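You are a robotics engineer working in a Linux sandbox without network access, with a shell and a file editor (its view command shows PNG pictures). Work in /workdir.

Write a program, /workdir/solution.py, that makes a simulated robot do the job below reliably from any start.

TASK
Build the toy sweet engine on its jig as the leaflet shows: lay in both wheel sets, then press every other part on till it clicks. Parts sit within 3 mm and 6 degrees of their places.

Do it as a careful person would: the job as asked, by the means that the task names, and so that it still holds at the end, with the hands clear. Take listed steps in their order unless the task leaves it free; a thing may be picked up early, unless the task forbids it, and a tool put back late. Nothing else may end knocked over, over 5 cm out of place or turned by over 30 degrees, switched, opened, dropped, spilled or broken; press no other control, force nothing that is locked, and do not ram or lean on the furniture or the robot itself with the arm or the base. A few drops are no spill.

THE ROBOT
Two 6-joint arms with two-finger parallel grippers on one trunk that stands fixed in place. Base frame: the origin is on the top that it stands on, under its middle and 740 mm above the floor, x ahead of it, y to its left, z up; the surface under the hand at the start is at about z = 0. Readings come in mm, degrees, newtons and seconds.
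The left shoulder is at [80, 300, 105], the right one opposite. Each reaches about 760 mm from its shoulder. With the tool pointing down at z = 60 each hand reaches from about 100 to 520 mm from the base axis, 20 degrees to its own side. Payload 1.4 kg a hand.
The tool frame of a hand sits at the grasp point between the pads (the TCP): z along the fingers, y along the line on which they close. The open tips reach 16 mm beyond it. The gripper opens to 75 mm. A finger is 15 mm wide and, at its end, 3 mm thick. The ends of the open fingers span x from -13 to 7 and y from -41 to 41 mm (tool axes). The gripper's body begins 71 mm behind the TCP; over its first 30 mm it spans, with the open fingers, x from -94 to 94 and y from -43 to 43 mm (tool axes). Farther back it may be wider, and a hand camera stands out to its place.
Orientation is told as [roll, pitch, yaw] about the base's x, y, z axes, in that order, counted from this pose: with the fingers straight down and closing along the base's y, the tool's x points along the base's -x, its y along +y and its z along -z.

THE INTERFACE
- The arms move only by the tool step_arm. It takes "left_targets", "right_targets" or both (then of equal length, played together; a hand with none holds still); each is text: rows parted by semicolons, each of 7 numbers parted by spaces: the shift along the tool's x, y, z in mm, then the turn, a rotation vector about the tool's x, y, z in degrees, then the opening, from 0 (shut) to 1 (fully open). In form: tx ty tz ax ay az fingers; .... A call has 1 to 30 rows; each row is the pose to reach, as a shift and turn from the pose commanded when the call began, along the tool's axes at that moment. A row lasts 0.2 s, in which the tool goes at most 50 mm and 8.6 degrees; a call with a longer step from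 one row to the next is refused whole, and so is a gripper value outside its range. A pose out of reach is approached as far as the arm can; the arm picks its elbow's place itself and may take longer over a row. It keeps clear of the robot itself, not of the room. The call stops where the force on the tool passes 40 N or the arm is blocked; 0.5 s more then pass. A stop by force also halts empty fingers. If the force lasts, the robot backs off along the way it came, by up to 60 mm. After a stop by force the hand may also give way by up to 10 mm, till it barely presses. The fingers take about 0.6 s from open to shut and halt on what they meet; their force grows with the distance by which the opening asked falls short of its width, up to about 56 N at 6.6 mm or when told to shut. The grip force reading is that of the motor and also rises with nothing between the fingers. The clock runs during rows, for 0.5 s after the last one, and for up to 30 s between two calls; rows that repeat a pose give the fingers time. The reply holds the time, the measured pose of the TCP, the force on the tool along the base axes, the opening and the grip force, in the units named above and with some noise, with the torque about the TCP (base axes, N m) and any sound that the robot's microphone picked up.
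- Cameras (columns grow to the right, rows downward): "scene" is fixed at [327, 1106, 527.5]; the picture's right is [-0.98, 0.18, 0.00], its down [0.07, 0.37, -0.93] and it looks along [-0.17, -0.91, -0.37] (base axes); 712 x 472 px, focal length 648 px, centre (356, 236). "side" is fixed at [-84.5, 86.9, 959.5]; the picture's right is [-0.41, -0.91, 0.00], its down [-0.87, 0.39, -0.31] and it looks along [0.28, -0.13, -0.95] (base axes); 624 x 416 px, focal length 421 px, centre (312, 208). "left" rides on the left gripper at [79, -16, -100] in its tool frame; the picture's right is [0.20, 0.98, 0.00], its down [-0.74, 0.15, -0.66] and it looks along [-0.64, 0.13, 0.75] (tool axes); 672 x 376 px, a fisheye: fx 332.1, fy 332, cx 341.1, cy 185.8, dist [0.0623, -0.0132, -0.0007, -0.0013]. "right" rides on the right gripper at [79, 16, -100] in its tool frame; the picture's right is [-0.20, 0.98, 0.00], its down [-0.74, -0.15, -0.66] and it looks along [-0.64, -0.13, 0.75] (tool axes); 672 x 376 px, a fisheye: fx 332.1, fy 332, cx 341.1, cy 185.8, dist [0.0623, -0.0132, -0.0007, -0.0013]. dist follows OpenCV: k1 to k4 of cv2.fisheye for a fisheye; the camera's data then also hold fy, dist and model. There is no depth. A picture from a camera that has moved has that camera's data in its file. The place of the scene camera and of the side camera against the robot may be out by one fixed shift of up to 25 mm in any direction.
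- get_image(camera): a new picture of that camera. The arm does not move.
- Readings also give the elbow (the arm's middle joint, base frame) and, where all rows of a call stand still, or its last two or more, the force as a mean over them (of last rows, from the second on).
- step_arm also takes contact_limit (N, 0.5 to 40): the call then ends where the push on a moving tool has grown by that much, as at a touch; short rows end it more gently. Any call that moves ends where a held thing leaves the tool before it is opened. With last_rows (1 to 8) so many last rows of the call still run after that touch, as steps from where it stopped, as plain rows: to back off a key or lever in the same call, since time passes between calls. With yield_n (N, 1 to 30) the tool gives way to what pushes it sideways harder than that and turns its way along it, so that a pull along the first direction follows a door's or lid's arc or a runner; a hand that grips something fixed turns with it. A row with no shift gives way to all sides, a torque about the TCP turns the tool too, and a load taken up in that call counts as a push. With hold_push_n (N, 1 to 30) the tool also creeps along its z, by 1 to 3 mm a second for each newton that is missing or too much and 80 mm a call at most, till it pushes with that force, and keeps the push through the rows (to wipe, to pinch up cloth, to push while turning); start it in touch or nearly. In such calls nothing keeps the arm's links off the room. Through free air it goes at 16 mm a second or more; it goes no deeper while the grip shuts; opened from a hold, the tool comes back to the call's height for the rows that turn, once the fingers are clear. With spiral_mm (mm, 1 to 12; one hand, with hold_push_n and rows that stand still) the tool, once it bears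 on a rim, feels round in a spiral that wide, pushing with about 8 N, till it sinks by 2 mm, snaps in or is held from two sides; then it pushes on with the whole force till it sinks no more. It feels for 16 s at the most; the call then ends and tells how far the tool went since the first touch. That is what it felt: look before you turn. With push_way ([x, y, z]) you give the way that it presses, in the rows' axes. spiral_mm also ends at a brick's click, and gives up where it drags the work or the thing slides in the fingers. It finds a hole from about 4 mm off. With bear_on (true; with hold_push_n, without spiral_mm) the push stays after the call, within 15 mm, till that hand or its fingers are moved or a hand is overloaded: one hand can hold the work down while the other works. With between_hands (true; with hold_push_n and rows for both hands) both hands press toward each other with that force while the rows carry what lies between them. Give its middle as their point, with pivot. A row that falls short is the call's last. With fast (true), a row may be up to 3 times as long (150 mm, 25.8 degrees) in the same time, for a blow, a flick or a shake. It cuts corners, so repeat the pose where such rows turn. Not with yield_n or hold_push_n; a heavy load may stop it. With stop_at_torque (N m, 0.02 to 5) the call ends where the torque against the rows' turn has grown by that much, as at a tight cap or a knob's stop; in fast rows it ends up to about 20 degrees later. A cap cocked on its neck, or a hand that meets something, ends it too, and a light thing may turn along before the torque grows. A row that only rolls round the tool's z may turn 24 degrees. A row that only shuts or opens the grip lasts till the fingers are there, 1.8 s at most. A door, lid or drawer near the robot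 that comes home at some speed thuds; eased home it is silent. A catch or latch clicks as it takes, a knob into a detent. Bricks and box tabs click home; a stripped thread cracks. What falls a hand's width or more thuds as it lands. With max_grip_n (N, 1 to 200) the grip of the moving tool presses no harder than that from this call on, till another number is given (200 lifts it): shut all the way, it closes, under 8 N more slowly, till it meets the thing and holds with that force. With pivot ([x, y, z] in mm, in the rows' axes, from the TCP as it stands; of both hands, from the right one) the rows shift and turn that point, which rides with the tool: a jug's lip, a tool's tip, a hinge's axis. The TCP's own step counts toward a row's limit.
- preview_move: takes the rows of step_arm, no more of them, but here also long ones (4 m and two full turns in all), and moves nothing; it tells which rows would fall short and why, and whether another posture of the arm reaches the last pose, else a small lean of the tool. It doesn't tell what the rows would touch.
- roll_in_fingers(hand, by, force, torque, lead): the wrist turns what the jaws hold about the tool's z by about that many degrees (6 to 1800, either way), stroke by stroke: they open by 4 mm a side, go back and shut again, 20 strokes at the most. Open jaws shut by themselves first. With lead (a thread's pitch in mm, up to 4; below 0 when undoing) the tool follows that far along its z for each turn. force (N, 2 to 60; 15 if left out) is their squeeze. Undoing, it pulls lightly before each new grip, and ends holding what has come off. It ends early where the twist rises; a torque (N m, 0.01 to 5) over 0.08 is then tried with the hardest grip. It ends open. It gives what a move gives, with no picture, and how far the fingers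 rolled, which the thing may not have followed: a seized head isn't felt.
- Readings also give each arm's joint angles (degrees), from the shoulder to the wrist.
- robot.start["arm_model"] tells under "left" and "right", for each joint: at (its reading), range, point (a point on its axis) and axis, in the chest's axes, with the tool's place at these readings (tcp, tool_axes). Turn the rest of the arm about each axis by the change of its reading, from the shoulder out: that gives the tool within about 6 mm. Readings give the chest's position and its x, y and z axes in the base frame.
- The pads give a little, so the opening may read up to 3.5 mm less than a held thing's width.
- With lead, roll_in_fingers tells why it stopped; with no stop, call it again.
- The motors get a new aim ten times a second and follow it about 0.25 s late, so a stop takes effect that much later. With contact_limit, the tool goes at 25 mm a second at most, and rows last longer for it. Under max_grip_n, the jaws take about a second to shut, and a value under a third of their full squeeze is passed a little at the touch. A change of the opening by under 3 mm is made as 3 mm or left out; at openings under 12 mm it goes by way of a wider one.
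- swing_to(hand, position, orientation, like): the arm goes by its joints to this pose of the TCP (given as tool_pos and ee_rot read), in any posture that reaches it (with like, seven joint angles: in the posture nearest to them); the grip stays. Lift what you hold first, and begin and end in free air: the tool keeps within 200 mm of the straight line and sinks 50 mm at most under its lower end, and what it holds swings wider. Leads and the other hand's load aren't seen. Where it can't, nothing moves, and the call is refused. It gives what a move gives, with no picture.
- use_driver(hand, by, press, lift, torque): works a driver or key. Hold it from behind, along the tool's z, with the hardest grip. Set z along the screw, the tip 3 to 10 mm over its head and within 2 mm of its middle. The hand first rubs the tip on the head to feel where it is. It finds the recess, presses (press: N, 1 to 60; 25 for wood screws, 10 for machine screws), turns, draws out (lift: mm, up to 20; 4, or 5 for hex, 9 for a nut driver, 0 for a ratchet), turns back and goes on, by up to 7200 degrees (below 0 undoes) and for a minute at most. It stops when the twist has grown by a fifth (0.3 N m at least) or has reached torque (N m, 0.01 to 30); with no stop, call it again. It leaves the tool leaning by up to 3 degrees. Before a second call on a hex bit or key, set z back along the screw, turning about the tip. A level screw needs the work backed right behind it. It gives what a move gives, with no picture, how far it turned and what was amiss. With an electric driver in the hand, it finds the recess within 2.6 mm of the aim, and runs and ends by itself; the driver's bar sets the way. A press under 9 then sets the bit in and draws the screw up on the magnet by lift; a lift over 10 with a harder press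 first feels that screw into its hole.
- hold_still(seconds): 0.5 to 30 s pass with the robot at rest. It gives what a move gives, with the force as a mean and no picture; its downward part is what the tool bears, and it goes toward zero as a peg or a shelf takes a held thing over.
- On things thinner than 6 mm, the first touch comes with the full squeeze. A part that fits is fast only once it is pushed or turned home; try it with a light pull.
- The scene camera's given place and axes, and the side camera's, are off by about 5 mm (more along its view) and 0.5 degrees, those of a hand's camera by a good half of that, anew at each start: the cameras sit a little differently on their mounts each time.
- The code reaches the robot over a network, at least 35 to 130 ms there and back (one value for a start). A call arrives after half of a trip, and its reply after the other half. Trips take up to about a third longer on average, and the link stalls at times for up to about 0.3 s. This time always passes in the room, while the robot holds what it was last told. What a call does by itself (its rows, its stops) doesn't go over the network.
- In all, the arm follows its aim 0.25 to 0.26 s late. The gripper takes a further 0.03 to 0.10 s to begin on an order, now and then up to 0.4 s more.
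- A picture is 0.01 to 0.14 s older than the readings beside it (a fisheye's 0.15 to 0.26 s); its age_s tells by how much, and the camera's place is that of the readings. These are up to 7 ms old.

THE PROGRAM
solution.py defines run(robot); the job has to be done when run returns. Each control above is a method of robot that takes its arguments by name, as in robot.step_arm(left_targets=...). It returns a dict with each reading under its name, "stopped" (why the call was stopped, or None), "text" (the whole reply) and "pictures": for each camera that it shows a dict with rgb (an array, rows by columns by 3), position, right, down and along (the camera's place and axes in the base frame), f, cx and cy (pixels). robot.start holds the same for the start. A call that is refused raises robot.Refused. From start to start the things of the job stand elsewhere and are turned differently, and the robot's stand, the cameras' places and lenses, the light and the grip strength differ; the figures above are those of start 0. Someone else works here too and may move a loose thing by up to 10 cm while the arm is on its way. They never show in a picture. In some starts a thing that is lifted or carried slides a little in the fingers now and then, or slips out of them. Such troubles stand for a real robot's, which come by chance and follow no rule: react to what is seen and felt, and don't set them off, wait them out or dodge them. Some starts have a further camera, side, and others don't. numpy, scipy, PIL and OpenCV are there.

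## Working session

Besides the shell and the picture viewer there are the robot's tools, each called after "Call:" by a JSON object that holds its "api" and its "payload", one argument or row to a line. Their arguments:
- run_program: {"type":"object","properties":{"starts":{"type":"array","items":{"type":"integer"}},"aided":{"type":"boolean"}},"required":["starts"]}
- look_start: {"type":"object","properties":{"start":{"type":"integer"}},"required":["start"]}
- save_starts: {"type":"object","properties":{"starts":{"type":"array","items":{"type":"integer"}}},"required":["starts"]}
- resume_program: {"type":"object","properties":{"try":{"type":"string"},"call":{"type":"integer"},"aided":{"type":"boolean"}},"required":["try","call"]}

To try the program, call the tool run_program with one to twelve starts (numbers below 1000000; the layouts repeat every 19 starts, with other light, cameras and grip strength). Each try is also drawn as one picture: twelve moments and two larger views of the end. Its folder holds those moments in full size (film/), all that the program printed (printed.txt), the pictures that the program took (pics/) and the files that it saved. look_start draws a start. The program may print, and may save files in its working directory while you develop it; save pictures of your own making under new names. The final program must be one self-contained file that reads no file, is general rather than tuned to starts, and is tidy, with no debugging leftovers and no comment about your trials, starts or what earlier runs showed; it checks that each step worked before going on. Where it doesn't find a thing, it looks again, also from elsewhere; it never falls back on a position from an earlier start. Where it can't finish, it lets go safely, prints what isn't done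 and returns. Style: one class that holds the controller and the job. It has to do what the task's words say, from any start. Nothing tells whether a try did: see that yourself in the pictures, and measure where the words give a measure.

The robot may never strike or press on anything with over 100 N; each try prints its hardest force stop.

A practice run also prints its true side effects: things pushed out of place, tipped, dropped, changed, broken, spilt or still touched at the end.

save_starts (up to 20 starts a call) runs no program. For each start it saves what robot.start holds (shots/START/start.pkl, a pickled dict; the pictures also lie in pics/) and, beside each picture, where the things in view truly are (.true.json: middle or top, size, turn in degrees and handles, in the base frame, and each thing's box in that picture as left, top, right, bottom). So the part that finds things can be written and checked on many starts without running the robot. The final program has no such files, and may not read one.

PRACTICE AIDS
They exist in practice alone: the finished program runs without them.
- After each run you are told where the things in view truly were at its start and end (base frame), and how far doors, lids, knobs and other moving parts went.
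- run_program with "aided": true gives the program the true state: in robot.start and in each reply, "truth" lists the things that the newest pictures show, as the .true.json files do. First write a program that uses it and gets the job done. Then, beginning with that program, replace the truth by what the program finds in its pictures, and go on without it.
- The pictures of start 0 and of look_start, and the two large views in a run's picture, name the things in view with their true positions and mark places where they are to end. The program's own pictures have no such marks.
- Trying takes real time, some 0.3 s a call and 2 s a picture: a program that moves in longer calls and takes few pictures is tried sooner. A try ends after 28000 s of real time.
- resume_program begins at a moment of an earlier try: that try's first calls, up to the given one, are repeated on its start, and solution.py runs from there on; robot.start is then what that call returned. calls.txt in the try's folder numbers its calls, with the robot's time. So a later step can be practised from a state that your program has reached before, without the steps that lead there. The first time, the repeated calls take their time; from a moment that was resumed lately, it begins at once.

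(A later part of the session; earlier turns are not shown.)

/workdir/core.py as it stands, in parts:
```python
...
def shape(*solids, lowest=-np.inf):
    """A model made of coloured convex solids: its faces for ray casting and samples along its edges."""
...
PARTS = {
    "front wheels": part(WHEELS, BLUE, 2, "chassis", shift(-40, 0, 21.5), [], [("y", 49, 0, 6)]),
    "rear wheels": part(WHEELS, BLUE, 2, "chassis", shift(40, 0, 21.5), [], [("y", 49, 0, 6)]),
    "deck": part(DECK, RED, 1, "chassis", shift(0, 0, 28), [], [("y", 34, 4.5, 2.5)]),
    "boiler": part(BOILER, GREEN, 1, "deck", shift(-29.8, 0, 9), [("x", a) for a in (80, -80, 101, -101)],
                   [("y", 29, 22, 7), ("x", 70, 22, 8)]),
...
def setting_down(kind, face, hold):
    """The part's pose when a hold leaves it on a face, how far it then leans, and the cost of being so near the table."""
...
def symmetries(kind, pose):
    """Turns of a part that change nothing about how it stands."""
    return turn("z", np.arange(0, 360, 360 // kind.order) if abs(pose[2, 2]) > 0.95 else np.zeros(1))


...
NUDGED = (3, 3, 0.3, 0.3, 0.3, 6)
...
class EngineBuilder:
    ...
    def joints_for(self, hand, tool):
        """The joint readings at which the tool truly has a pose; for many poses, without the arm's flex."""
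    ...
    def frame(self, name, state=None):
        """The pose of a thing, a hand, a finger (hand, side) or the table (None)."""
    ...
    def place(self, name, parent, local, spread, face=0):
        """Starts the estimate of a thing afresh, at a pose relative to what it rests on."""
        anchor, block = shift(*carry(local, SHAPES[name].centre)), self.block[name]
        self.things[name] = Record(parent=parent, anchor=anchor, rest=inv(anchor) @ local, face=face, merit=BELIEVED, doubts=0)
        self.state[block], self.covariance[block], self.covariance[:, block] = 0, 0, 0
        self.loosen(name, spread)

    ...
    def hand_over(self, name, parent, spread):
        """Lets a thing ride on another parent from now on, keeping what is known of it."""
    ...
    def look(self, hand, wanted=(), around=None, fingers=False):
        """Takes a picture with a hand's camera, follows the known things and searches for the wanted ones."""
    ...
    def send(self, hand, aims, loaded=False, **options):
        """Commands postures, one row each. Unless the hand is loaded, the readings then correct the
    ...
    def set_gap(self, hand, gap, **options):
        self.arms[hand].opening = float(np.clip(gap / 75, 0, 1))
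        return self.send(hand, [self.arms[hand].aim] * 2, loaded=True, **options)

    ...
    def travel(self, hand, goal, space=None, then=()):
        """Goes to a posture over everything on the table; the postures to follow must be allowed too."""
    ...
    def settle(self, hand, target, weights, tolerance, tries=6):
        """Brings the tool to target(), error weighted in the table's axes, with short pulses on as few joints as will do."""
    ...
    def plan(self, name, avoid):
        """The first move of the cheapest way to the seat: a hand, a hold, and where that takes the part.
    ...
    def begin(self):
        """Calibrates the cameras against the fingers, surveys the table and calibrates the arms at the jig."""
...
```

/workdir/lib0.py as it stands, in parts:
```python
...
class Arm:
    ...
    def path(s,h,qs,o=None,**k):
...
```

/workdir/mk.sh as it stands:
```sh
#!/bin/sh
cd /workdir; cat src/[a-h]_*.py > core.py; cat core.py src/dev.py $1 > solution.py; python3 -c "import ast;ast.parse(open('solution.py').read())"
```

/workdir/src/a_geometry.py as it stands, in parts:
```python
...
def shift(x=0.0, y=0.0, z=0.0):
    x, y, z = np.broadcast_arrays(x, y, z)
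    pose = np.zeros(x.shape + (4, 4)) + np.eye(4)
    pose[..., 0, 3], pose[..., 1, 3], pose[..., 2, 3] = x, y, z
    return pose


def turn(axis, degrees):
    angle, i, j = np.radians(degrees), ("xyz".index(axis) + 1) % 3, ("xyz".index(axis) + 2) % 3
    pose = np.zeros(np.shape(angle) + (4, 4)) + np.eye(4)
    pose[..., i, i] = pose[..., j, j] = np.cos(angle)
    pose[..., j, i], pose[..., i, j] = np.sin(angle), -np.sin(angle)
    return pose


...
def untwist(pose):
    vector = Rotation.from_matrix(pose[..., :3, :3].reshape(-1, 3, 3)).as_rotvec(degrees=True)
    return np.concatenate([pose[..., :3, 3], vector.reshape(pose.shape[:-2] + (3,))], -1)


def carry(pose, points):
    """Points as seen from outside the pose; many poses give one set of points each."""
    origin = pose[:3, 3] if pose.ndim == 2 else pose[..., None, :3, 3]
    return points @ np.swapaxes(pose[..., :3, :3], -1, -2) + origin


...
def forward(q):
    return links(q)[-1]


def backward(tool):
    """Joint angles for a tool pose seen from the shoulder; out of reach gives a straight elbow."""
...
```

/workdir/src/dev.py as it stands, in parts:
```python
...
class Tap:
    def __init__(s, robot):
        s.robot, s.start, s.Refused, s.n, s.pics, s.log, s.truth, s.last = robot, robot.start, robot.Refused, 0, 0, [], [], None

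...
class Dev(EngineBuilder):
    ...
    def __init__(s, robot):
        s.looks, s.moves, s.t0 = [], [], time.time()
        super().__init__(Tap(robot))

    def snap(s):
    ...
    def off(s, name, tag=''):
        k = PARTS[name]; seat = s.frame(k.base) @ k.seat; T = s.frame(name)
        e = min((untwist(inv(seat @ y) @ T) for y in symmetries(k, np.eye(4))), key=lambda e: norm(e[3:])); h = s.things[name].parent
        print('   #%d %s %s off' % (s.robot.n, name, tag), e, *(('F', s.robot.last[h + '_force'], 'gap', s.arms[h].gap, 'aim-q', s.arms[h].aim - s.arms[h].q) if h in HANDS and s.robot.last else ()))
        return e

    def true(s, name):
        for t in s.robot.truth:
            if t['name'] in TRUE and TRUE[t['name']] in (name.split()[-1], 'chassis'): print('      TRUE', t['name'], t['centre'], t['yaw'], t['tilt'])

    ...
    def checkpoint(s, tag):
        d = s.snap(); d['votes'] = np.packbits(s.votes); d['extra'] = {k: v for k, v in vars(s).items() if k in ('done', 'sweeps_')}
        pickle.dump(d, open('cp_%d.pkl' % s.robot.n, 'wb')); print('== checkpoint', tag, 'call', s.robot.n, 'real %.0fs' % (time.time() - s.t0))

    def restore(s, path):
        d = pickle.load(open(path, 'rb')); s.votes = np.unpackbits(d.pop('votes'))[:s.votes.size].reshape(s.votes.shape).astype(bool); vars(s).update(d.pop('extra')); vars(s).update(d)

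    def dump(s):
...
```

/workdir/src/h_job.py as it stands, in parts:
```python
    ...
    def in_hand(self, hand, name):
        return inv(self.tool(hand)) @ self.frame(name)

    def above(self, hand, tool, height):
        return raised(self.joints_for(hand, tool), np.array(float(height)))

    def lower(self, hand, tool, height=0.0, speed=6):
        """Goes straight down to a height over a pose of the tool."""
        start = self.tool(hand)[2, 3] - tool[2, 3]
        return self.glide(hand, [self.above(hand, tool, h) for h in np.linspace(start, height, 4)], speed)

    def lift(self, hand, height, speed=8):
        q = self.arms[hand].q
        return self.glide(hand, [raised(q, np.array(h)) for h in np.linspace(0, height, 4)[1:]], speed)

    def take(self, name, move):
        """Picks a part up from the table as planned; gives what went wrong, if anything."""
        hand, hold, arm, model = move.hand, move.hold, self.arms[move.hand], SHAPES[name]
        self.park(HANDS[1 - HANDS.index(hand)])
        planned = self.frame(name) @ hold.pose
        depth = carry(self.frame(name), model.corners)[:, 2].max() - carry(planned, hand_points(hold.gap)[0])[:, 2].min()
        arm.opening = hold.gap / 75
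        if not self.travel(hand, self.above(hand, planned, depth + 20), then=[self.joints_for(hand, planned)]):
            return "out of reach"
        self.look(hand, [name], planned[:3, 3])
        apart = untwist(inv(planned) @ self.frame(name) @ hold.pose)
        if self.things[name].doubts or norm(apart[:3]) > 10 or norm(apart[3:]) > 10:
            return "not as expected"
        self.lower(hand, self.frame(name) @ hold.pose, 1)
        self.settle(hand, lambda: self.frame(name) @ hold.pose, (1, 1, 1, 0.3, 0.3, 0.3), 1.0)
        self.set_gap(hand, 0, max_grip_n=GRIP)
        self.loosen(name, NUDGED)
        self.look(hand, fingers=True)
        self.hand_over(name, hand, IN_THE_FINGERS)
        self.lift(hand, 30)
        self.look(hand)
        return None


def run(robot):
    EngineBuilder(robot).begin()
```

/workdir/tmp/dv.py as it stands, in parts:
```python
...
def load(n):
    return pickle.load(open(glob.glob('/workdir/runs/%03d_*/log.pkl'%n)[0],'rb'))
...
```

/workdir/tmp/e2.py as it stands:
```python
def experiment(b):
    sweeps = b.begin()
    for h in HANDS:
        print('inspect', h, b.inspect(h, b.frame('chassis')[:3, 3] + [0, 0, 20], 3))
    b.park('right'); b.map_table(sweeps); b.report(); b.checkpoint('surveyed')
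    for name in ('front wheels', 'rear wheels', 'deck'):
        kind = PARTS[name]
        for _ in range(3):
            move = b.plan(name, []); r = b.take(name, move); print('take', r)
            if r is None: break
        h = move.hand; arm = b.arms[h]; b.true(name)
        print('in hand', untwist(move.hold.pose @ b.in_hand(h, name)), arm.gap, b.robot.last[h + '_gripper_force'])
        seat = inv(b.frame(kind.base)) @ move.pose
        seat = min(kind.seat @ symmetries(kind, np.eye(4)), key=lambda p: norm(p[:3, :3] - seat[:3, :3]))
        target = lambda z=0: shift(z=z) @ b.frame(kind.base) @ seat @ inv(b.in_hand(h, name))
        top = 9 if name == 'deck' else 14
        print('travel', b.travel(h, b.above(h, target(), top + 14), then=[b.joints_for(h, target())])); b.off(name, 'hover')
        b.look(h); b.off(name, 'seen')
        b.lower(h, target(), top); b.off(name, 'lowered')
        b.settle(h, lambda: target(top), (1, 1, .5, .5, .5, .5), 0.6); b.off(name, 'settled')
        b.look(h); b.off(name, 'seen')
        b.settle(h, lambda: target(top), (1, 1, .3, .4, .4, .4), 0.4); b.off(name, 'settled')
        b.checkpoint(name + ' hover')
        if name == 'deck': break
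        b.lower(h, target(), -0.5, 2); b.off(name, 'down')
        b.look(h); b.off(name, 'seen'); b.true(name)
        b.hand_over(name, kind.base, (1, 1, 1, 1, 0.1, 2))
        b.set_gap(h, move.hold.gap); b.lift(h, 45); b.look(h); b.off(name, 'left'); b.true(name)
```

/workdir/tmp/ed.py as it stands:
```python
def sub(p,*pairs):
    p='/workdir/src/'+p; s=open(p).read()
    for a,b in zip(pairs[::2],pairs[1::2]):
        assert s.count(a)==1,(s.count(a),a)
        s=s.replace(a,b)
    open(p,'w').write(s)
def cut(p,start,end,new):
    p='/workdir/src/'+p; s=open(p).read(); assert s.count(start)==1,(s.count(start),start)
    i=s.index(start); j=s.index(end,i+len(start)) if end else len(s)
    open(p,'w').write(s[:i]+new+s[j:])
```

```bash
cd /workdir && cat > tmp/p.py <<'E'
from ed import *
sub('dev.py','''        super().__init__(Tap(robot))
''','''        tap = Tap(robot)
        if len(robot.start.get('pictures') or {}) < 3:
            tap.last = robot.start; tap.start = pickle.load(open('/workdir/shots/0/start.pkl', 'rb'))
        super().__init__(tap)
''','''    def restore(s, path):
''','''    def restore(s, path):
        s.robot.n = int(path.split('_')[-1][:-4])
''')
E
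python3 tmp/p.py; python3 - <<'E'
s=open('/workdir/tmp/e2.py').read()
i=s.index('    sweeps = b.begin()'); j=s.index("    for name in ('front")
open('/workdir/tmp/e3.py','w').write(s[:i]+"    b.restore('/workdir/runs/009_start9/cp_75.pkl')\n"+s[j:])
E
./mk.sh tmp/e3.py; tail -3 runs/009_start9/calls.txt
```

```text
73 116.1 s preview_move
74 121.7 s step_arm
75 124.7 s step_arm
```

Call:
{"api": "resume_program", "payload": {
  "try": "009_start9",
  "call": 75,
  "aided": true
}}

```text
start 9: the program ran to its end; ended at 254 s after 90 calls; force stops 0; side effects: train deck is still touched; picture: runs/010_start9/film.png
truly, at the start (base frame, mm): wheel set middle [221.0, 199.0, 14.0], turned -82.0 degrees; wheel set middle [311.0, 214.0, 14.0], turned -108.0 degrees; engine deck middle [408.0, 28.0, 8.0], turned 93.0 degrees; sweet-filled boiler middle [249.0, -213.0, 15.0], turned -133.0 degrees; engine cab middle [164.0, -47.0, 16.0], turned 123.0 degrees; cab roof middle [377.0, -91.0, 7.0], turned 81.0 degrees; coal bunker middle [325.0, 89.0, 11.0], turned 67.0 degrees; engine chimney middle [118.0, -147.0, 9.0], turned -2.0 degrees; steam dome middle [164.0, 123.0, 8.0], turned -172.0 degrees; hopper lid middle [421.0, 344.0, 15.0], turned -86.0 degrees; straw magazine middle [279.0, 293.0, 32.0], turned 4.0 degrees; spill pan middle [283.0, 369.0, 9.0], turned 4.0 degrees; filling nozzle middle [399.0, 458.0, 20.0], turned -86.0 degrees; filling nozzle middle [353.0, 454.0, 20.0], turned -86.0 degrees; filling nozzle middle [307.0, 451.0, 20.0], turned -86.0 degrees; nozzle drying block middle [307.0, 451.0, 12.0], turned 4.0 degrees
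truly, at the end (base frame, mm): wheel set middle [250.0, 61.0, 21.0], turned -85.0 degrees; wheel set middle [258.0, -20.0, 21.0], turned -85.0 degrees; engine deck middle [272.0, 5.0, 41.0], turned -114.0 degrees; sweet-filled boiler middle [249.0, -213.0, 15.0], turned -133.0 degrees; engine cab middle [164.0, -47.0, 16.0], turned 123.0 degrees; cab roof middle [377.0, -91.0, 7.0], turned 81.0 degrees; coal bunker middle [325.0, 89.0, 11.0], turned 67.0 degrees; engine chimney middle [118.0, -147.0, 9.0], turned -2.0 degrees; steam dome middle [164.0, 123.0, 8.0], turned -172.0 degrees; engine chassis middle [254.0, 28.0, 24.0], turned -84.0 degrees; straw magazine middle [279.0, 293.0, 32.0], turned 4.0 degrees; leaflet middle [571.0, -48.0, 133.0], turned -81.0 degrees; spill pan middle [283.0, 369.0, 9.0], turned 4.0 degrees; hopper lid middle [421.0, 344.0, 15.0], turned -86.0 degrees; filling nozzle middle [261.0, 447.0, 20.0], turned -86.0 degrees; filling nozzle middle [307.0, 451.0, 20.0], turned -86.0 degrees
oached as far as the arm can': 'row 1 (row 1: joint 6 at its end (1 is at the shoulder); short by 5.0 mm and 6.0 degrees)'}
   #155 {'left hand out of reach, approached as far as the arm can': 'row 1 (row 1: joint 6 at its end (1 is at the shoulder); short by 4.0 mm and 6.0 degrees)'}
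   #156 {'left hand out of reach, approached as far as the arm can': 'row 1 (row 1: joint 6 at its end (1 is at the shoulder); short by 5.0 mm and 6.0 degrees)'}
   #157 {'left hand out of reach, approached as far as the arm can': 'row 1 (row 1: joint 6 at its end (1 is at the shoulder); short by 5.0 mm and 6.0 degrees)'}
   #158 {'left hand out of reach, approached as far as the arm can': 'row 1 (row 1: joint 6 at its end (1 is at the shoulder); short by 5.0 mm and 5.0 degrees)'}
   settle [-20.73   9.16   1.82   0.79   1.68  29.51] -> 26.50 in 6
   #158 deck settled off [ 18.91  12.26   7.68   1.69  -1.06 -29.14] F [5.5, -6.0, 4.5] gap 33.3 aim-q [0. 0. 0. 0. 0. 0.]
  look 18 #159 l 0.4s cab:0.42(0.4) chass:0.48(0.1) jig:0.92(0.3) deck:0.67 bunke:0.93(0.1) roof:0.94 dome:0.69 front:0.27(0.5) rear :0.48(0.3) | new []
   #159 deck seen off [ 18.83  14.24   7.87   2.03  -1.01 -29.06] F [5.5, -6.0, 4.5] gap 33.3 aim-q [-0.04  0.07 -0.04 -0.11  0.    0.03]
   #160 {'left hand out of reach, approached as far as the arm can': 'row 1 (row 1: joint 6 at its end (1 is at the shoulder); short by 6.0 mm and 7.0 degrees)'}
   #161 {'left hand out of reach, approached as far as the arm can': 'row 1 (row 1: joint 6 at its end (1 is at the shoulder); short by 7.0 mm and 7.0 degrees)'}
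   #162 {'left hand out of reach, approached as far as the arm can': 'row 1 (row 1: joint 6 at its end (1 is at the shoulder); short by 7.0 mm and 7.0 degrees)'}
   #163 {'left hand out of reach, approached as far as the arm can': 'row 1 (row 1: joint 6 at its end (1 is at the shoulder); short by 6.0 mm and 7.0 degrees)'}
   #164 {'left hand out of reach, approached as far as the arm can': 'row 1 (row 1: joint 6 at its end (1 is at the shoulder); short by 7.0 mm and 6.0 degrees)'}
   #165 {'left hand out of reach, approached as far as the arm can': 'row 1 (row 1: joint 6 at its end (1 is at the shoulder); short by 6.0 mm and 6.0 degrees)'}
   settle [-21.83   7.39   2.02   0.81   2.11  29.06] -> 25.50 in 6
   #165 deck settled off [ 16.91  16.49   7.03   1.69  -2.13 -27.68] F [5.2, -6.3, 2.3] gap 33.3 aim-q [0. 0. 0. 0. 0. 0.]
== checkpoint deck hover call 165 real 122s
calls 165 pictures 19 real 122s cpu 8s
```

```bash
cd /workdir && head -75 runs/010_start9/printed.txt | cut -c1-200; head -3 runs/010_start9/calls.txt; tail -2 runs/010_start9/calls.txt
```

```text
  PLAN front wheels face 0 0.1s ('left', 'w', 49, 'tilt 10', 'pick tilt 10', 'to face', None, array([250.,  62.,  22.]), 'cost 1.6')
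  look 0 #78 l 0.3s cab:0.00(0.0) chimn:0.00(0.0) chass:0.00(0.0) jig:0.60(0.3) deck:0.00(0.0) bunke:0.00(0.0) dome:0.00(0.0) front:0.57 rear :0.81 | new []
   settle [ 0.81  0.69  0.61  0.59  0.11 -0.51] -> 0.70 in 1
  look 1 #82 l 0.3s cab:0.00(0.0) chass:0.00(0.0) jig:0.00(0.0) deck:0.00(0.0) bunke:0.00(0.0) dome:0.63(0.2) front:0.50 rear :0.76 | new []
  look 2 #84 l 0.2s cab:0.00(0.0) chimn:0.00(0.0) chass:0.00(0.0) jig:0.35(0.2) deck:0.00(0.0) bunke:0.00(0.0) dome:0.62 front:0.74 rear :0.80 | new []
take None
      TRUE wheel set [220.0, 201.0, 43.0] -82.0 11
      TRUE wheel set [311.0, 214.0, 14.0] -108.0 11
      TRUE engine chassis [255.0, 27.0, 24.0] -86.0 0
in hand [-1.45  0.15  1.19 -0.62  0.31 -0.4 ] 48.2 26.7
travel True
   #86 front wheels hover off [ 1.97 -0.37 30.36  0.2   0.19 -0.06] F [1.8, -1.1, 3.3] gap 48.2 aim-q [-0.31  0.77  1.24 -1.16  0.86 -0.86]
  look 3 #87 l 0.4s boile:0.00(0.0) cab:0.83(0.4) chimn:0.00(0.0) chass:0.86 jig:0.88(0.5) deck:0.61 bunke:0.83 roof:0.00(0.0) front:0.68 | new []
   #87 front wheels seen off [ 2.05 -1.05 30.63  0.07  0.16  0.08] F [1.8, -1.1, 3.3] gap 48.2 aim-q [-0.32  0.76  1.29 -1.11  0.82 -0.82]
   #88 front wheels lowered off [ 1.08 -1.07 16.54  0.28 -0.32 -0.45] F [-0.5, -0.6, 2.6] gap 48.2 aim-q [ 0.45  1.13  0.95 -0.95  0.95  0.81]
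   settle [ 1.03  1.14 -2.56  0.3   0.3   0.45] -> 0.67 in 6
   #94 front wheels settled off [-0.11 -0.37 13.02  0.02  0.33 -0.21] F [1.8, -3.1, 1.5] gap 48.2 aim-q [ 0.08 -0.1   0.04 -0.01 -0.    0.  ]
  look 4 #95 l 0.3s boile:0.00(0.0) cab:0.70(0.1) chimn:0.00(0.0) chass:0.80 jig:0.88(0.5) deck:0.57 bunke:0.84 roof:0.00(0.0) front:0.59 | new []
   #95 front wheels seen off [ 1.71 -0.14 12.77  0.02 -0.05 -0.35] F [1.8, -3.1, 1.5] gap 48.2 aim-q [ 0.08 -0.11  0.11 -0.05 -0.04  0.03]
   settle [0.01 1.7  1.23 0.05 0.02 0.35] -> 0.79 in 6
   #101 front wheels settled off [-0.31  0.63 13.09 -0.    0.18  0.42] F [-1.5, 3.3, -1.1] gap 48.2 aim-q [-0.02  0.   -0.02  0.01 -0.    0.  ]
== checkpoint front wheels hover call 101 real 28s
   #102 front wheels down off [ 0.77 -0.15  2.55  0.2  -0.46 -0.41] F [1.1, -0.3, 1.9] gap 48.2 aim-q [-0.38  1.13  0.97 -0.84  0.33  0.75]
  look 5 #103 l 0.3s boile:0.00(0.0) cab:0.61(0.0) chimn:0.00(0.0) chass:0.70 jig:0.88(0.5) deck:0.55 bunke:0.86 roof:0.00(0.0) front:0.53 | new []
   #103 front wheels seen off [ 0.57 -0.    2.53  0.18 -0.44 -0.33] F [1.1, -0.3, 1.9] gap 48.2 aim-q [-0.37  1.13  1.02 -0.89  0.23  0.82]
      TRUE wheel set [252.0, 60.0, 24.0] -86.0 11
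      TRUE wheel set [311.0, 214.0, 14.0] -108.0 11
      TRUE engine chassis [254.0, 28.0, 24.0] -86.0 0
  look 6 #106 l 0.5s boile:0.00(0.0) cab:0.87(0.3) chimn:0.00(0.0) chass:0.81 jig:0.92 deck:0.61 bunke:0.83 roof:0.00(0.0) front:0.53 | new []
   #106 front wheels left off [-0.19 -0.41  1.3   0.12 -0.41 -1.52]
      TRUE wheel set [252.0, 61.0, 21.0] -88.0 11
      TRUE wheel set [311.0, 214.0, 14.0] -108.0 11
      TRUE engine chassis [254.0, 28.0, 24.0] -86.0 0
  PLAN rear wheels face 0 0.1s ('left', 'w', 49, 'tilt 5', 'pick tilt 5', 'to face', None, array([257., -18.,  22.]), 'cost 1.9')
  look 7 #109 l 0.3s cab:0.00(0.0) chass:0.00(0.0) jig:0.66(0.2) deck:0.39(0.1) bunke:0.47(0.4) roof:0.00(0.0) dome:0.00(0.0) front:0.00(0.0) rear :0.55 | new []
   settle [-1.43  1.12 -2.76  0.63  0.54  0.05] -> 0.72 in 1
  look 8 #113 l 0.2s cab:0.00(0.0) chass:0.00(0.0) jig:0.00(0.0) deck:0.00(0.0) bunke:0.00(0.0) roof:0.00(0.0) dome:0.00(0.0) front:0.00(0.0) rear :0.46 | new []
  look 9 #115 l 0.2s cab:0.00(0.0) chass:0.00(0.0) jig:0.47(0.1) deck:0.56(0.2) bunke:0.39(0.1) roof:0.00(0.0) dome:0.00(0.0) front:0.00(0.0) rear :0.74 | new []
take None
      TRUE wheel set [252.0, 61.0, 21.0] -88.0 11
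      TRUE wheel set [310.0, 214.0, 43.0] -108.0 11
      TRUE engine chassis [254.0, 28.0, 24.0] -86.0 0
in hand [-0.95  0.18 -0.16 -0.18  0.37 -1.22] 48.3 26.4
travel True
   #117 rear wheels hover off [ 2.49 -2.78 37.69  0.17 -0.67  0.37] F [0.9, -1.4, 3.5] gap 48.2 aim-q [-0.28  0.05  1.09 -1.09  0.75 -0.78]
  look 10 #118 l 0.4s boile:0.00(0.0) cab:0.79 chimn:0.75 chass:0.76(0.5) jig:0.89(0.3) deck:0.71 roof:0.91 rear :0.69 | new []
   #118 rear wheels seen off [ 2.26 -3.9  37.98  0.02 -0.64  0.34] F [0.9, -1.4, 3.5] gap 48.2 aim-q [-0.28  0.01  1.23 -1.12  0.69 -0.75]
   #119 rear wheels lowered off [ 1.45  0.92 11.93 -0.06 -0.29 -0.28] F [-0.2, 0.1, 2.7] gap 48.2 aim-q [ 0.28  0.95  0.75 -0.65 -0.81  0.74]
   settle [-1.04  1.3   2.06  0.29 -0.04  0.28] -> 0.29 in 5
   #124 rear wheels settled off [ 0.06 -0.04 13.48 -0.14 -0.11  0.18] F [3.2, -5.6, -0.2] gap 48.2 aim-q [ 0.04 -0.07  0.06 -0.06 -0.02  0.03]
  look 11 #125 l 0.4s boile:0.00(0.0) cab:0.81 chimn:0.75 chass:0.76(0.5) jig:0.88(0.2) deck:0.84 roof:0.92(0.4) front:0.80(0.1) rear :0.68 | new []
   #125 rear wheels seen off [ 1.01  0.25 13.43 -0.03 -0.34  0.32] F [3.2, -5.6, -0.2] gap 48.2 aim-q [ 0.   -0.05  0.08 -0.04 -0.06  0.04]
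   settle [-0.34  0.92  0.56  0.34  0.   -0.32] -> 0.39 in 2
   #127 rear wheels settled off [ 0.3   0.26 14.15 -0.06 -0.28  0.12] F [1.7, -5.8, 0.9] gap 48.2 aim-q [ 0.01 -0.02  0.03 -0.04  0.02  0.01]
== checkpoint rear wheels hover call 127 real 58s
   #128 rear wheels down off [-0.75 -0.15  5.21  0.14 -0.25  0.02] F [1.0, -2.7, 2.1] gap 48.2 aim-q [-0.33  1.24  0.89 -0.97 -0.74 -0.04]
  look 12 #129 l 0.4s boile:0.00(0.0) cab:0.82 chimn:0.74 chass:0.70(0.5) jig:0.88(0.2) deck:0.88 bunke:0.90(0.2) roof:0.89(0.4) front:0.81(0.1) rear :0.62 | new []
   #129 rear wheels seen off [-0.7   0.22  4.58  0.18 -0.22  0.15] F [1.0, -2.7, 2.1] gap 48.2 aim-q [-0.36  1.21  1.03 -1.03 -0.86  0.  ]
      TRUE wheel set [252.0, 61.0, 21.0] -88.0 11
      TRUE wheel set [258.0, -19.0, 26.0] -85.0 10
      TRUE engine chassis [255.0, 28.0, 24.0] -86.0 0
  look 13 #132 l 0.5s boile:0.00(0.0) cab:0.81 chimn:0.72 chass:0.70 jig:0.88(0.3) deck:0.69 roof:0.82(0.3) front:0.84(0.1) rear :0.48 | new []
   #132 rear wheels left off [-1.15 -0.31  3.03 -0.16 -0.21 -0.06]
      TRUE wheel set [252.0, 61.0, 21.0] -88.0 11
      TRUE wheel set [258.0, -19.0, 21.0] -85.0 11
      TRUE engine chassis [254.0, 28.0, 24.0] -86.0 0
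  PLAN deck face 0 0.2s ('left', 'w', 34, 'tilt 0', 'pick tilt 0', 'to face', 0, array([360., 190.,   0.]), 'cost 7.2')
  look 14 #135 l 0.5s boile:0.00(0.0) cab:0.80(0.5) chimn:0.69 chass:0.83 jig:0.63(0.3) deck:0.81 roof:0.85(0.3) front:0.54 rear :0.59 | new []
   settle [ 0.78 -0.99 -6.19  0.03 -0.1  -0.41] -> 0.47 in 2
  look 15 #140 l 0.5s boile:0.00(0.0) chimn:0.64(0.2) chass:0.68(0.4) jig:0.51(0.3) deck:0.76 bunke:0.82(0.3) roof:0.00(0.0) front:0.42(0.5) rear :0.54 | new []
  look 16 #142 l 0.4s boile:0.00(0.0) cab:0.74(0.3) chimn:0.70 chass:0.80 jig:0.60(0.3) deck:0.66 bunke:0.79(0.1) roof:0.90(0.0) front:0.52 rear :0.58 | new []
take None
      TRUE engine deck [408.0, 28.0, 31.0] 93.0 0
      TRUE engine chassis [254.0, 28.0, 24.0] -86.0 0
in hand [-0.03  0.05 -0.82 -0.16 -0.61  0.09] 33.3 26.4
1 0.1 s get_image
2 3.7 s step_arm
3 3.8 s get_image
164 253.4 s step_arm
165 254.2 s step_arm
```

```bash
cd /workdir && cat > tmp/p.py <<'E'
from ed import *
sub('h_job.py','''        self.look(hand)
        return None
''','''        self.look(hand)
        return None

    def sink(self, hand, depth):
        """Lowers the tool with the shoulder alone, which leaves the other joints as they are."""
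        arm = self.arms[hand]
        aim = arm.aim.copy()
        aim[1] = arm.q[1] + arm.friction[1] + np.degrees(depth / (norm(forward(arm.q)[:2, 3]) - 20))
        return self.send(hand, list(np.linspace(arm.aim, aim, 4)[1:]), loaded=True)

    def put(self, name, move):
        """Sets the held part down on the table."""
        hand, kind = move.hand, PARTS[name]

        def target(height=0):
            return shift(z=height) @ move.pose @ inv(self.in_hand(hand, name))

        if not self.travel(hand, self.above(hand, target(), 25), then=[self.joints_for(hand, target())]):
            return "out of reach"
        self.look(hand)
        self.lower(hand, target(), 4)
        self.settle(hand, lambda: target(3), (0.2, 0.2, 0.5, 1, 1, 0.3), 1.0)
        for _ in range(4):
            height = carry(self.frame(name), kind.shape.corners)[:, 2].min()
            self.sink(hand, height + 1.5)
            if height - carry(self.frame(name), kind.shape.corners)[:, 2].min() < 0.5:
                break
        resting = self.frame(name) @ inv(setting_down(kind, kind.faces[move.face], move.hold).pose)
        resting = shift(*resting[:2, 3]) @ turn("z", untwist(resting)[5]) @ kind.faces[move.face]
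        self.send(hand, [self.arms[hand].q], loaded=True)
        self.set_gap(hand, move.hold.gap)
        self.place(name, None, resting, NUDGED, move.face)
        self.lift(hand, 55)
        self.look(hand, [name], resting[:3, 3])
        return None
''')
E
python3 tmp/p.py
cat > tmp/e3.py <<'E'


def hover(b, name):
    kind = PARTS[name]
    for _ in range(7):
        move = b.plan(name, []); r = b.take(name, move); print('take', r)
        if r is not None: continue
        h = move.hand; arm = b.arms[h]; b.true(name)
        print('in hand', untwist(move.hold.pose @ b.in_hand(h, name)), arm.gap, b.robot.last[h + '_gripper_force'])
        if move.face is None: break
        print('put', b.put(name, move)); b.true(name)
    seat = inv(b.frame(kind.base)) @ move.pose
    seat = min(kind.seat @ symmetries(kind, np.eye(4)), key=lambda p: norm(p[:3, :3] - seat[:3, :3]))
    target = lambda z=0: shift(z=z) @ b.frame(kind.base) @ seat @ inv(b.in_hand(h, name))
    top = 9
    print('travel', b.travel(h, b.above(h, target(), top + 14), then=[b.joints_for(h, target())])); b.off(name, 'hover')
    b.look(h); b.off(name, 'seen')
    b.lower(h, target(), top + 1); b.off(name, 'lowered')
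    for k in range(10):
        b.look(h); e = b.off(name, 'seen')
        if norm(e[:2]) < .4 and abs(e[5]) < .5: break
        b.settle(h, lambda: target(top), (1, 1, .3, .4, .4, .4), 0.4, 2); b.off(name, 'settled')
    b.checkpoint(name + ' hover')
    return h, target


def experiment(b):
    b.restore('/workdir/runs/010_start9/cp_127.pkl')
    name, h = 'rear wheels', 'left'
    for k in range(5):
        b.sink(h, min(5, b.off(name)[2] + 1))
    b.off(name); b.look(h); b.off(name, 'seen')
    b.hand_over(name, 'chassis', (1, 1, 1, 1, 0.1, 2))
    b.send(h, [b.arms[h].q], loaded=True)
    b.set_gap(h, 65); b.lift(h, 45); b.look(h); b.off(name, 'left'); b.true(name)
    b.place('front wheels', 'chassis', PARTS['front wheels'].seat, (.5, .7, .3, .3, .1, 2))
    name = 'deck'
    h, target = hover(b, name)
    for k in range(7):
        b.sink(h, 2); b.off(name, 'sunk')
    b.look(h); b.off(name, 'seen'); b.true(name)
    b.checkpoint('deck touch')
    arm = b.arms[h]
    for k in range(10):
        b.send(h, [backward(shift(z=-4) @ forward(arm.aim))] * 2, loaded=True); b.off(name, 'pressed')
    b.look(h); b.off(name, 'seen'); b.true(name)
E
./mk.sh tmp/e3.py
```

```text
(no output)
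```

Call:
{"api": "resume_program", "payload": {
  "try": "010_start9",
  "call": 127,
  "aided": true
}}

```text
start 9: the program ran to its end; ended at 305 s after 94 calls; force stops 0; side effects: train deck is still touched; picture: runs/011_start9/film.png
truly, at the start (base frame, mm): wheel set middle [221.0, 199.0, 14.0], turned -82.0 degrees; wheel set middle [311.0, 214.0, 14.0], turned -108.0 degrees; engine deck middle [408.0, 28.0, 8.0], turned 93.0 degrees; sweet-filled boiler middle [249.0, -213.0, 15.0], turned -133.0 degrees; engine cab middle [164.0, -47.0, 16.0], turned 123.0 degrees; cab roof middle [377.0, -91.0, 7.0], turned 81.0 degrees; coal bunker middle [325.0, 89.0, 11.0], turned 67.0 degrees; engine chimney middle [118.0, -147.0, 9.0], turned -2.0 degrees; steam dome middle [164.0, 123.0, 8.0], turned -172.0 degrees; hopper lid middle [421.0, 344.0, 15.0], turned -86.0 degrees; straw magazine middle [279.0, 293.0, 32.0], turned 4.0 degrees; spill pan middle [283.0, 369.0, 9.0], turned 4.0 degrees; filling nozzle middle [399.0, 458.0, 20.0], turned -86.0 degrees; filling nozzle middle [353.0, 454.0, 20.0], turned -86.0 degrees; filling nozzle middle [307.0, 451.0, 20.0], turned -86.0 degrees; nozzle drying block middle [307.0, 451.0, 12.0], turned 4.0 degrees
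truly, at the end (base frame, mm): wheel set middle [252.0, 60.0, 21.0], turned -88.0 degrees; wheel set middle [258.0, -19.0, 21.0], turned -86.0 degrees; engine deck middle [255.0, 20.0, 35.0], turned -86.0 degrees; sweet-filled boiler middle [249.0, -213.0, 15.0], turned -133.0 degrees; engine cab middle [164.0, -47.0, 16.0], turned 123.0 degrees; cab roof middle [377.0, -91.0, 7.0], turned 81.0 degrees; coal bunker middle [325.0, 89.0, 11.0], turned 67.0 degrees; engine chimney middle [118.0, -147.0, 9.0], turned -2.0 degrees; steam dome middle [164.0, 123.0, 8.0], turned -172.0 degrees; engine chassis middle [255.0, 27.0, 24.0], turned -86.0 degrees; straw magazine middle [279.0, 293.0, 32.0], turned 4.0 degrees; leaflet middle [571.0, -48.0, 133.0], turned -81.0 degrees; spill pan middle [283.0, 369.0, 9.0], turned 4.0 degrees; hopper lid middle [421.0, 344.0, 15.0], turned -86.0 degrees; filling nozzle middle [215.0, 444.0, 20.0], turned -86.0 degrees; filling nozzle middle [261.0, 447.0, 20.0], turned -86.0 degrees
 0.05  0.73 -0.57] F [-2.2, 1.8, 1.4] gap 33.1 aim-q [-0.13  1.49 -0.11  0.13 -0.03 -0.  ]
   #209 deck sunk off [-0.68 -0.2   6.19  0.05  0.73 -0.57] F [-1.3, 2.2, 1.0] gap 33.1 aim-q [-0.13  1.49 -0.11  0.13 -0.03 -0.  ]
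  look 21 #210 l 0.3s boile:0.00(0.0) cab:0.86 chimn:0.00(0.0) chass:0.00(0.0) jig:0.92(0.2) deck:0.88 bunke:0.76 roof:0.88(0.3) front:0.59(0.4) rear :0.04(0.1) | new []
   #210 deck seen off [-0.59 -0.13  6.29  0.07  0.7  -0.56] F [-1.3, 2.2, 1.0] gap 33.1 aim-q [-0.16  1.51 -0.08  0.08 -0.09 -0.01]
      TRUE engine deck [255.0, 21.0, 42.0] -86.0 1
      TRUE engine chassis [255.0, 27.0, 24.0] -85.0 0
== checkpoint deck touch call 210 real 89s
   #211 deck pressed off [-0.8   0.    5.63  0.07  0.78 -0.57] F [-0.4, 1.3, 2.2] gap 33.1 aim-q [-0.06  1.6   0.41 -0.6   0.02 -0.04]
   #212 deck pressed off [-1.26 -0.32  2.34 -0.07  1.02 -0.53] F [0.5, 0.1, 3.0] gap 33.1 aim-q [-0.09  1.51  0.68 -0.9  -0.03  0.02]
   #213 deck pressed off [-0.86 -0.05  1.95  0.    0.92 -0.48] F [1.2, -0.4, 4.7] gap 33.1 aim-q [-0.04  1.74  1.22 -1.54  0.02  0.07]
   #214 deck pressed off [-0.14  0.25  1.39  0.06  0.74 -0.59] F [0.8, 0.4, 7.7] gap 33.1 aim-q [-0.08  1.98  1.71 -2.09 -0.07 -0.06]
   #215 deck pressed off [ 0.06  0.42  1.08  0.11  0.71 -0.51] F [1.0, -2.4, 11.2] gap 33.1 aim-q [-0.08  2.2   2.26 -2.82  0.03  0.05]
   #216 deck pressed off [-0.28  0.26  0.07  0.08  0.76 -0.47] F [1.8, -3.0, 12.8] gap 33.1 aim-q [-0.03  2.5   2.61 -3.47  0.03  0.09]
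   #217 {'heard': 'snap'}
   #217 deck pressed off [-0.68  0.07 -1.19  0.05  0.82 -0.51] F [2.0, -3.3, 15.5] gap 33.1 aim-q [-0.09  2.81  2.9  -4.07  0.02  0.04]
   #218 deck pressed off [-0.85 -0.   -1.92  0.12  0.69 -0.5 ] F [1.6, -3.1, 18.8] gap 33.1 aim-q [-0.08  3.33  3.06 -4.53  0.03  0.05]
   #219 deck pressed off [-0.8  -0.1  -2.13  0.17  0.51 -0.52] F [1.6, -3.2, 19.2] gap 33.1 aim-q [-0.11  3.8   3.32 -5.07 -0.06  0.03]
   #220 deck pressed off [-0.81 -0.11 -1.98  0.18  0.49 -0.45] F [0.9, -2.6, 21.0] gap 33.1 aim-q [-0.02  4.09  3.86 -5.89 -0.05  0.12]
  look 22 #221 l 0.4s boile:0.00(0.0) cab:0.84 chimn:0.00(0.0) chass:0.00(0.0) jig:0.94(0.2) deck:0.87 bunke:0.75 roof:0.80(0.3) front:0.56(0.5) rear :0.05(0.3) | new []
   #221 deck seen off [ 0.21  0.18 -0.48  0.31  0.2  -0.52] F [0.9, -2.6, 21.0] gap 33.1 aim-q [-0.04  4.09  3.86 -5.89 -0.08  0.09]
      TRUE engine deck [255.0, 20.0, 35.0] -86.0 0
      TRUE engine chassis [255.0, 27.0, 24.0] -86.0 0
calls 221 pictures 23 real 100s cpu 9s
```

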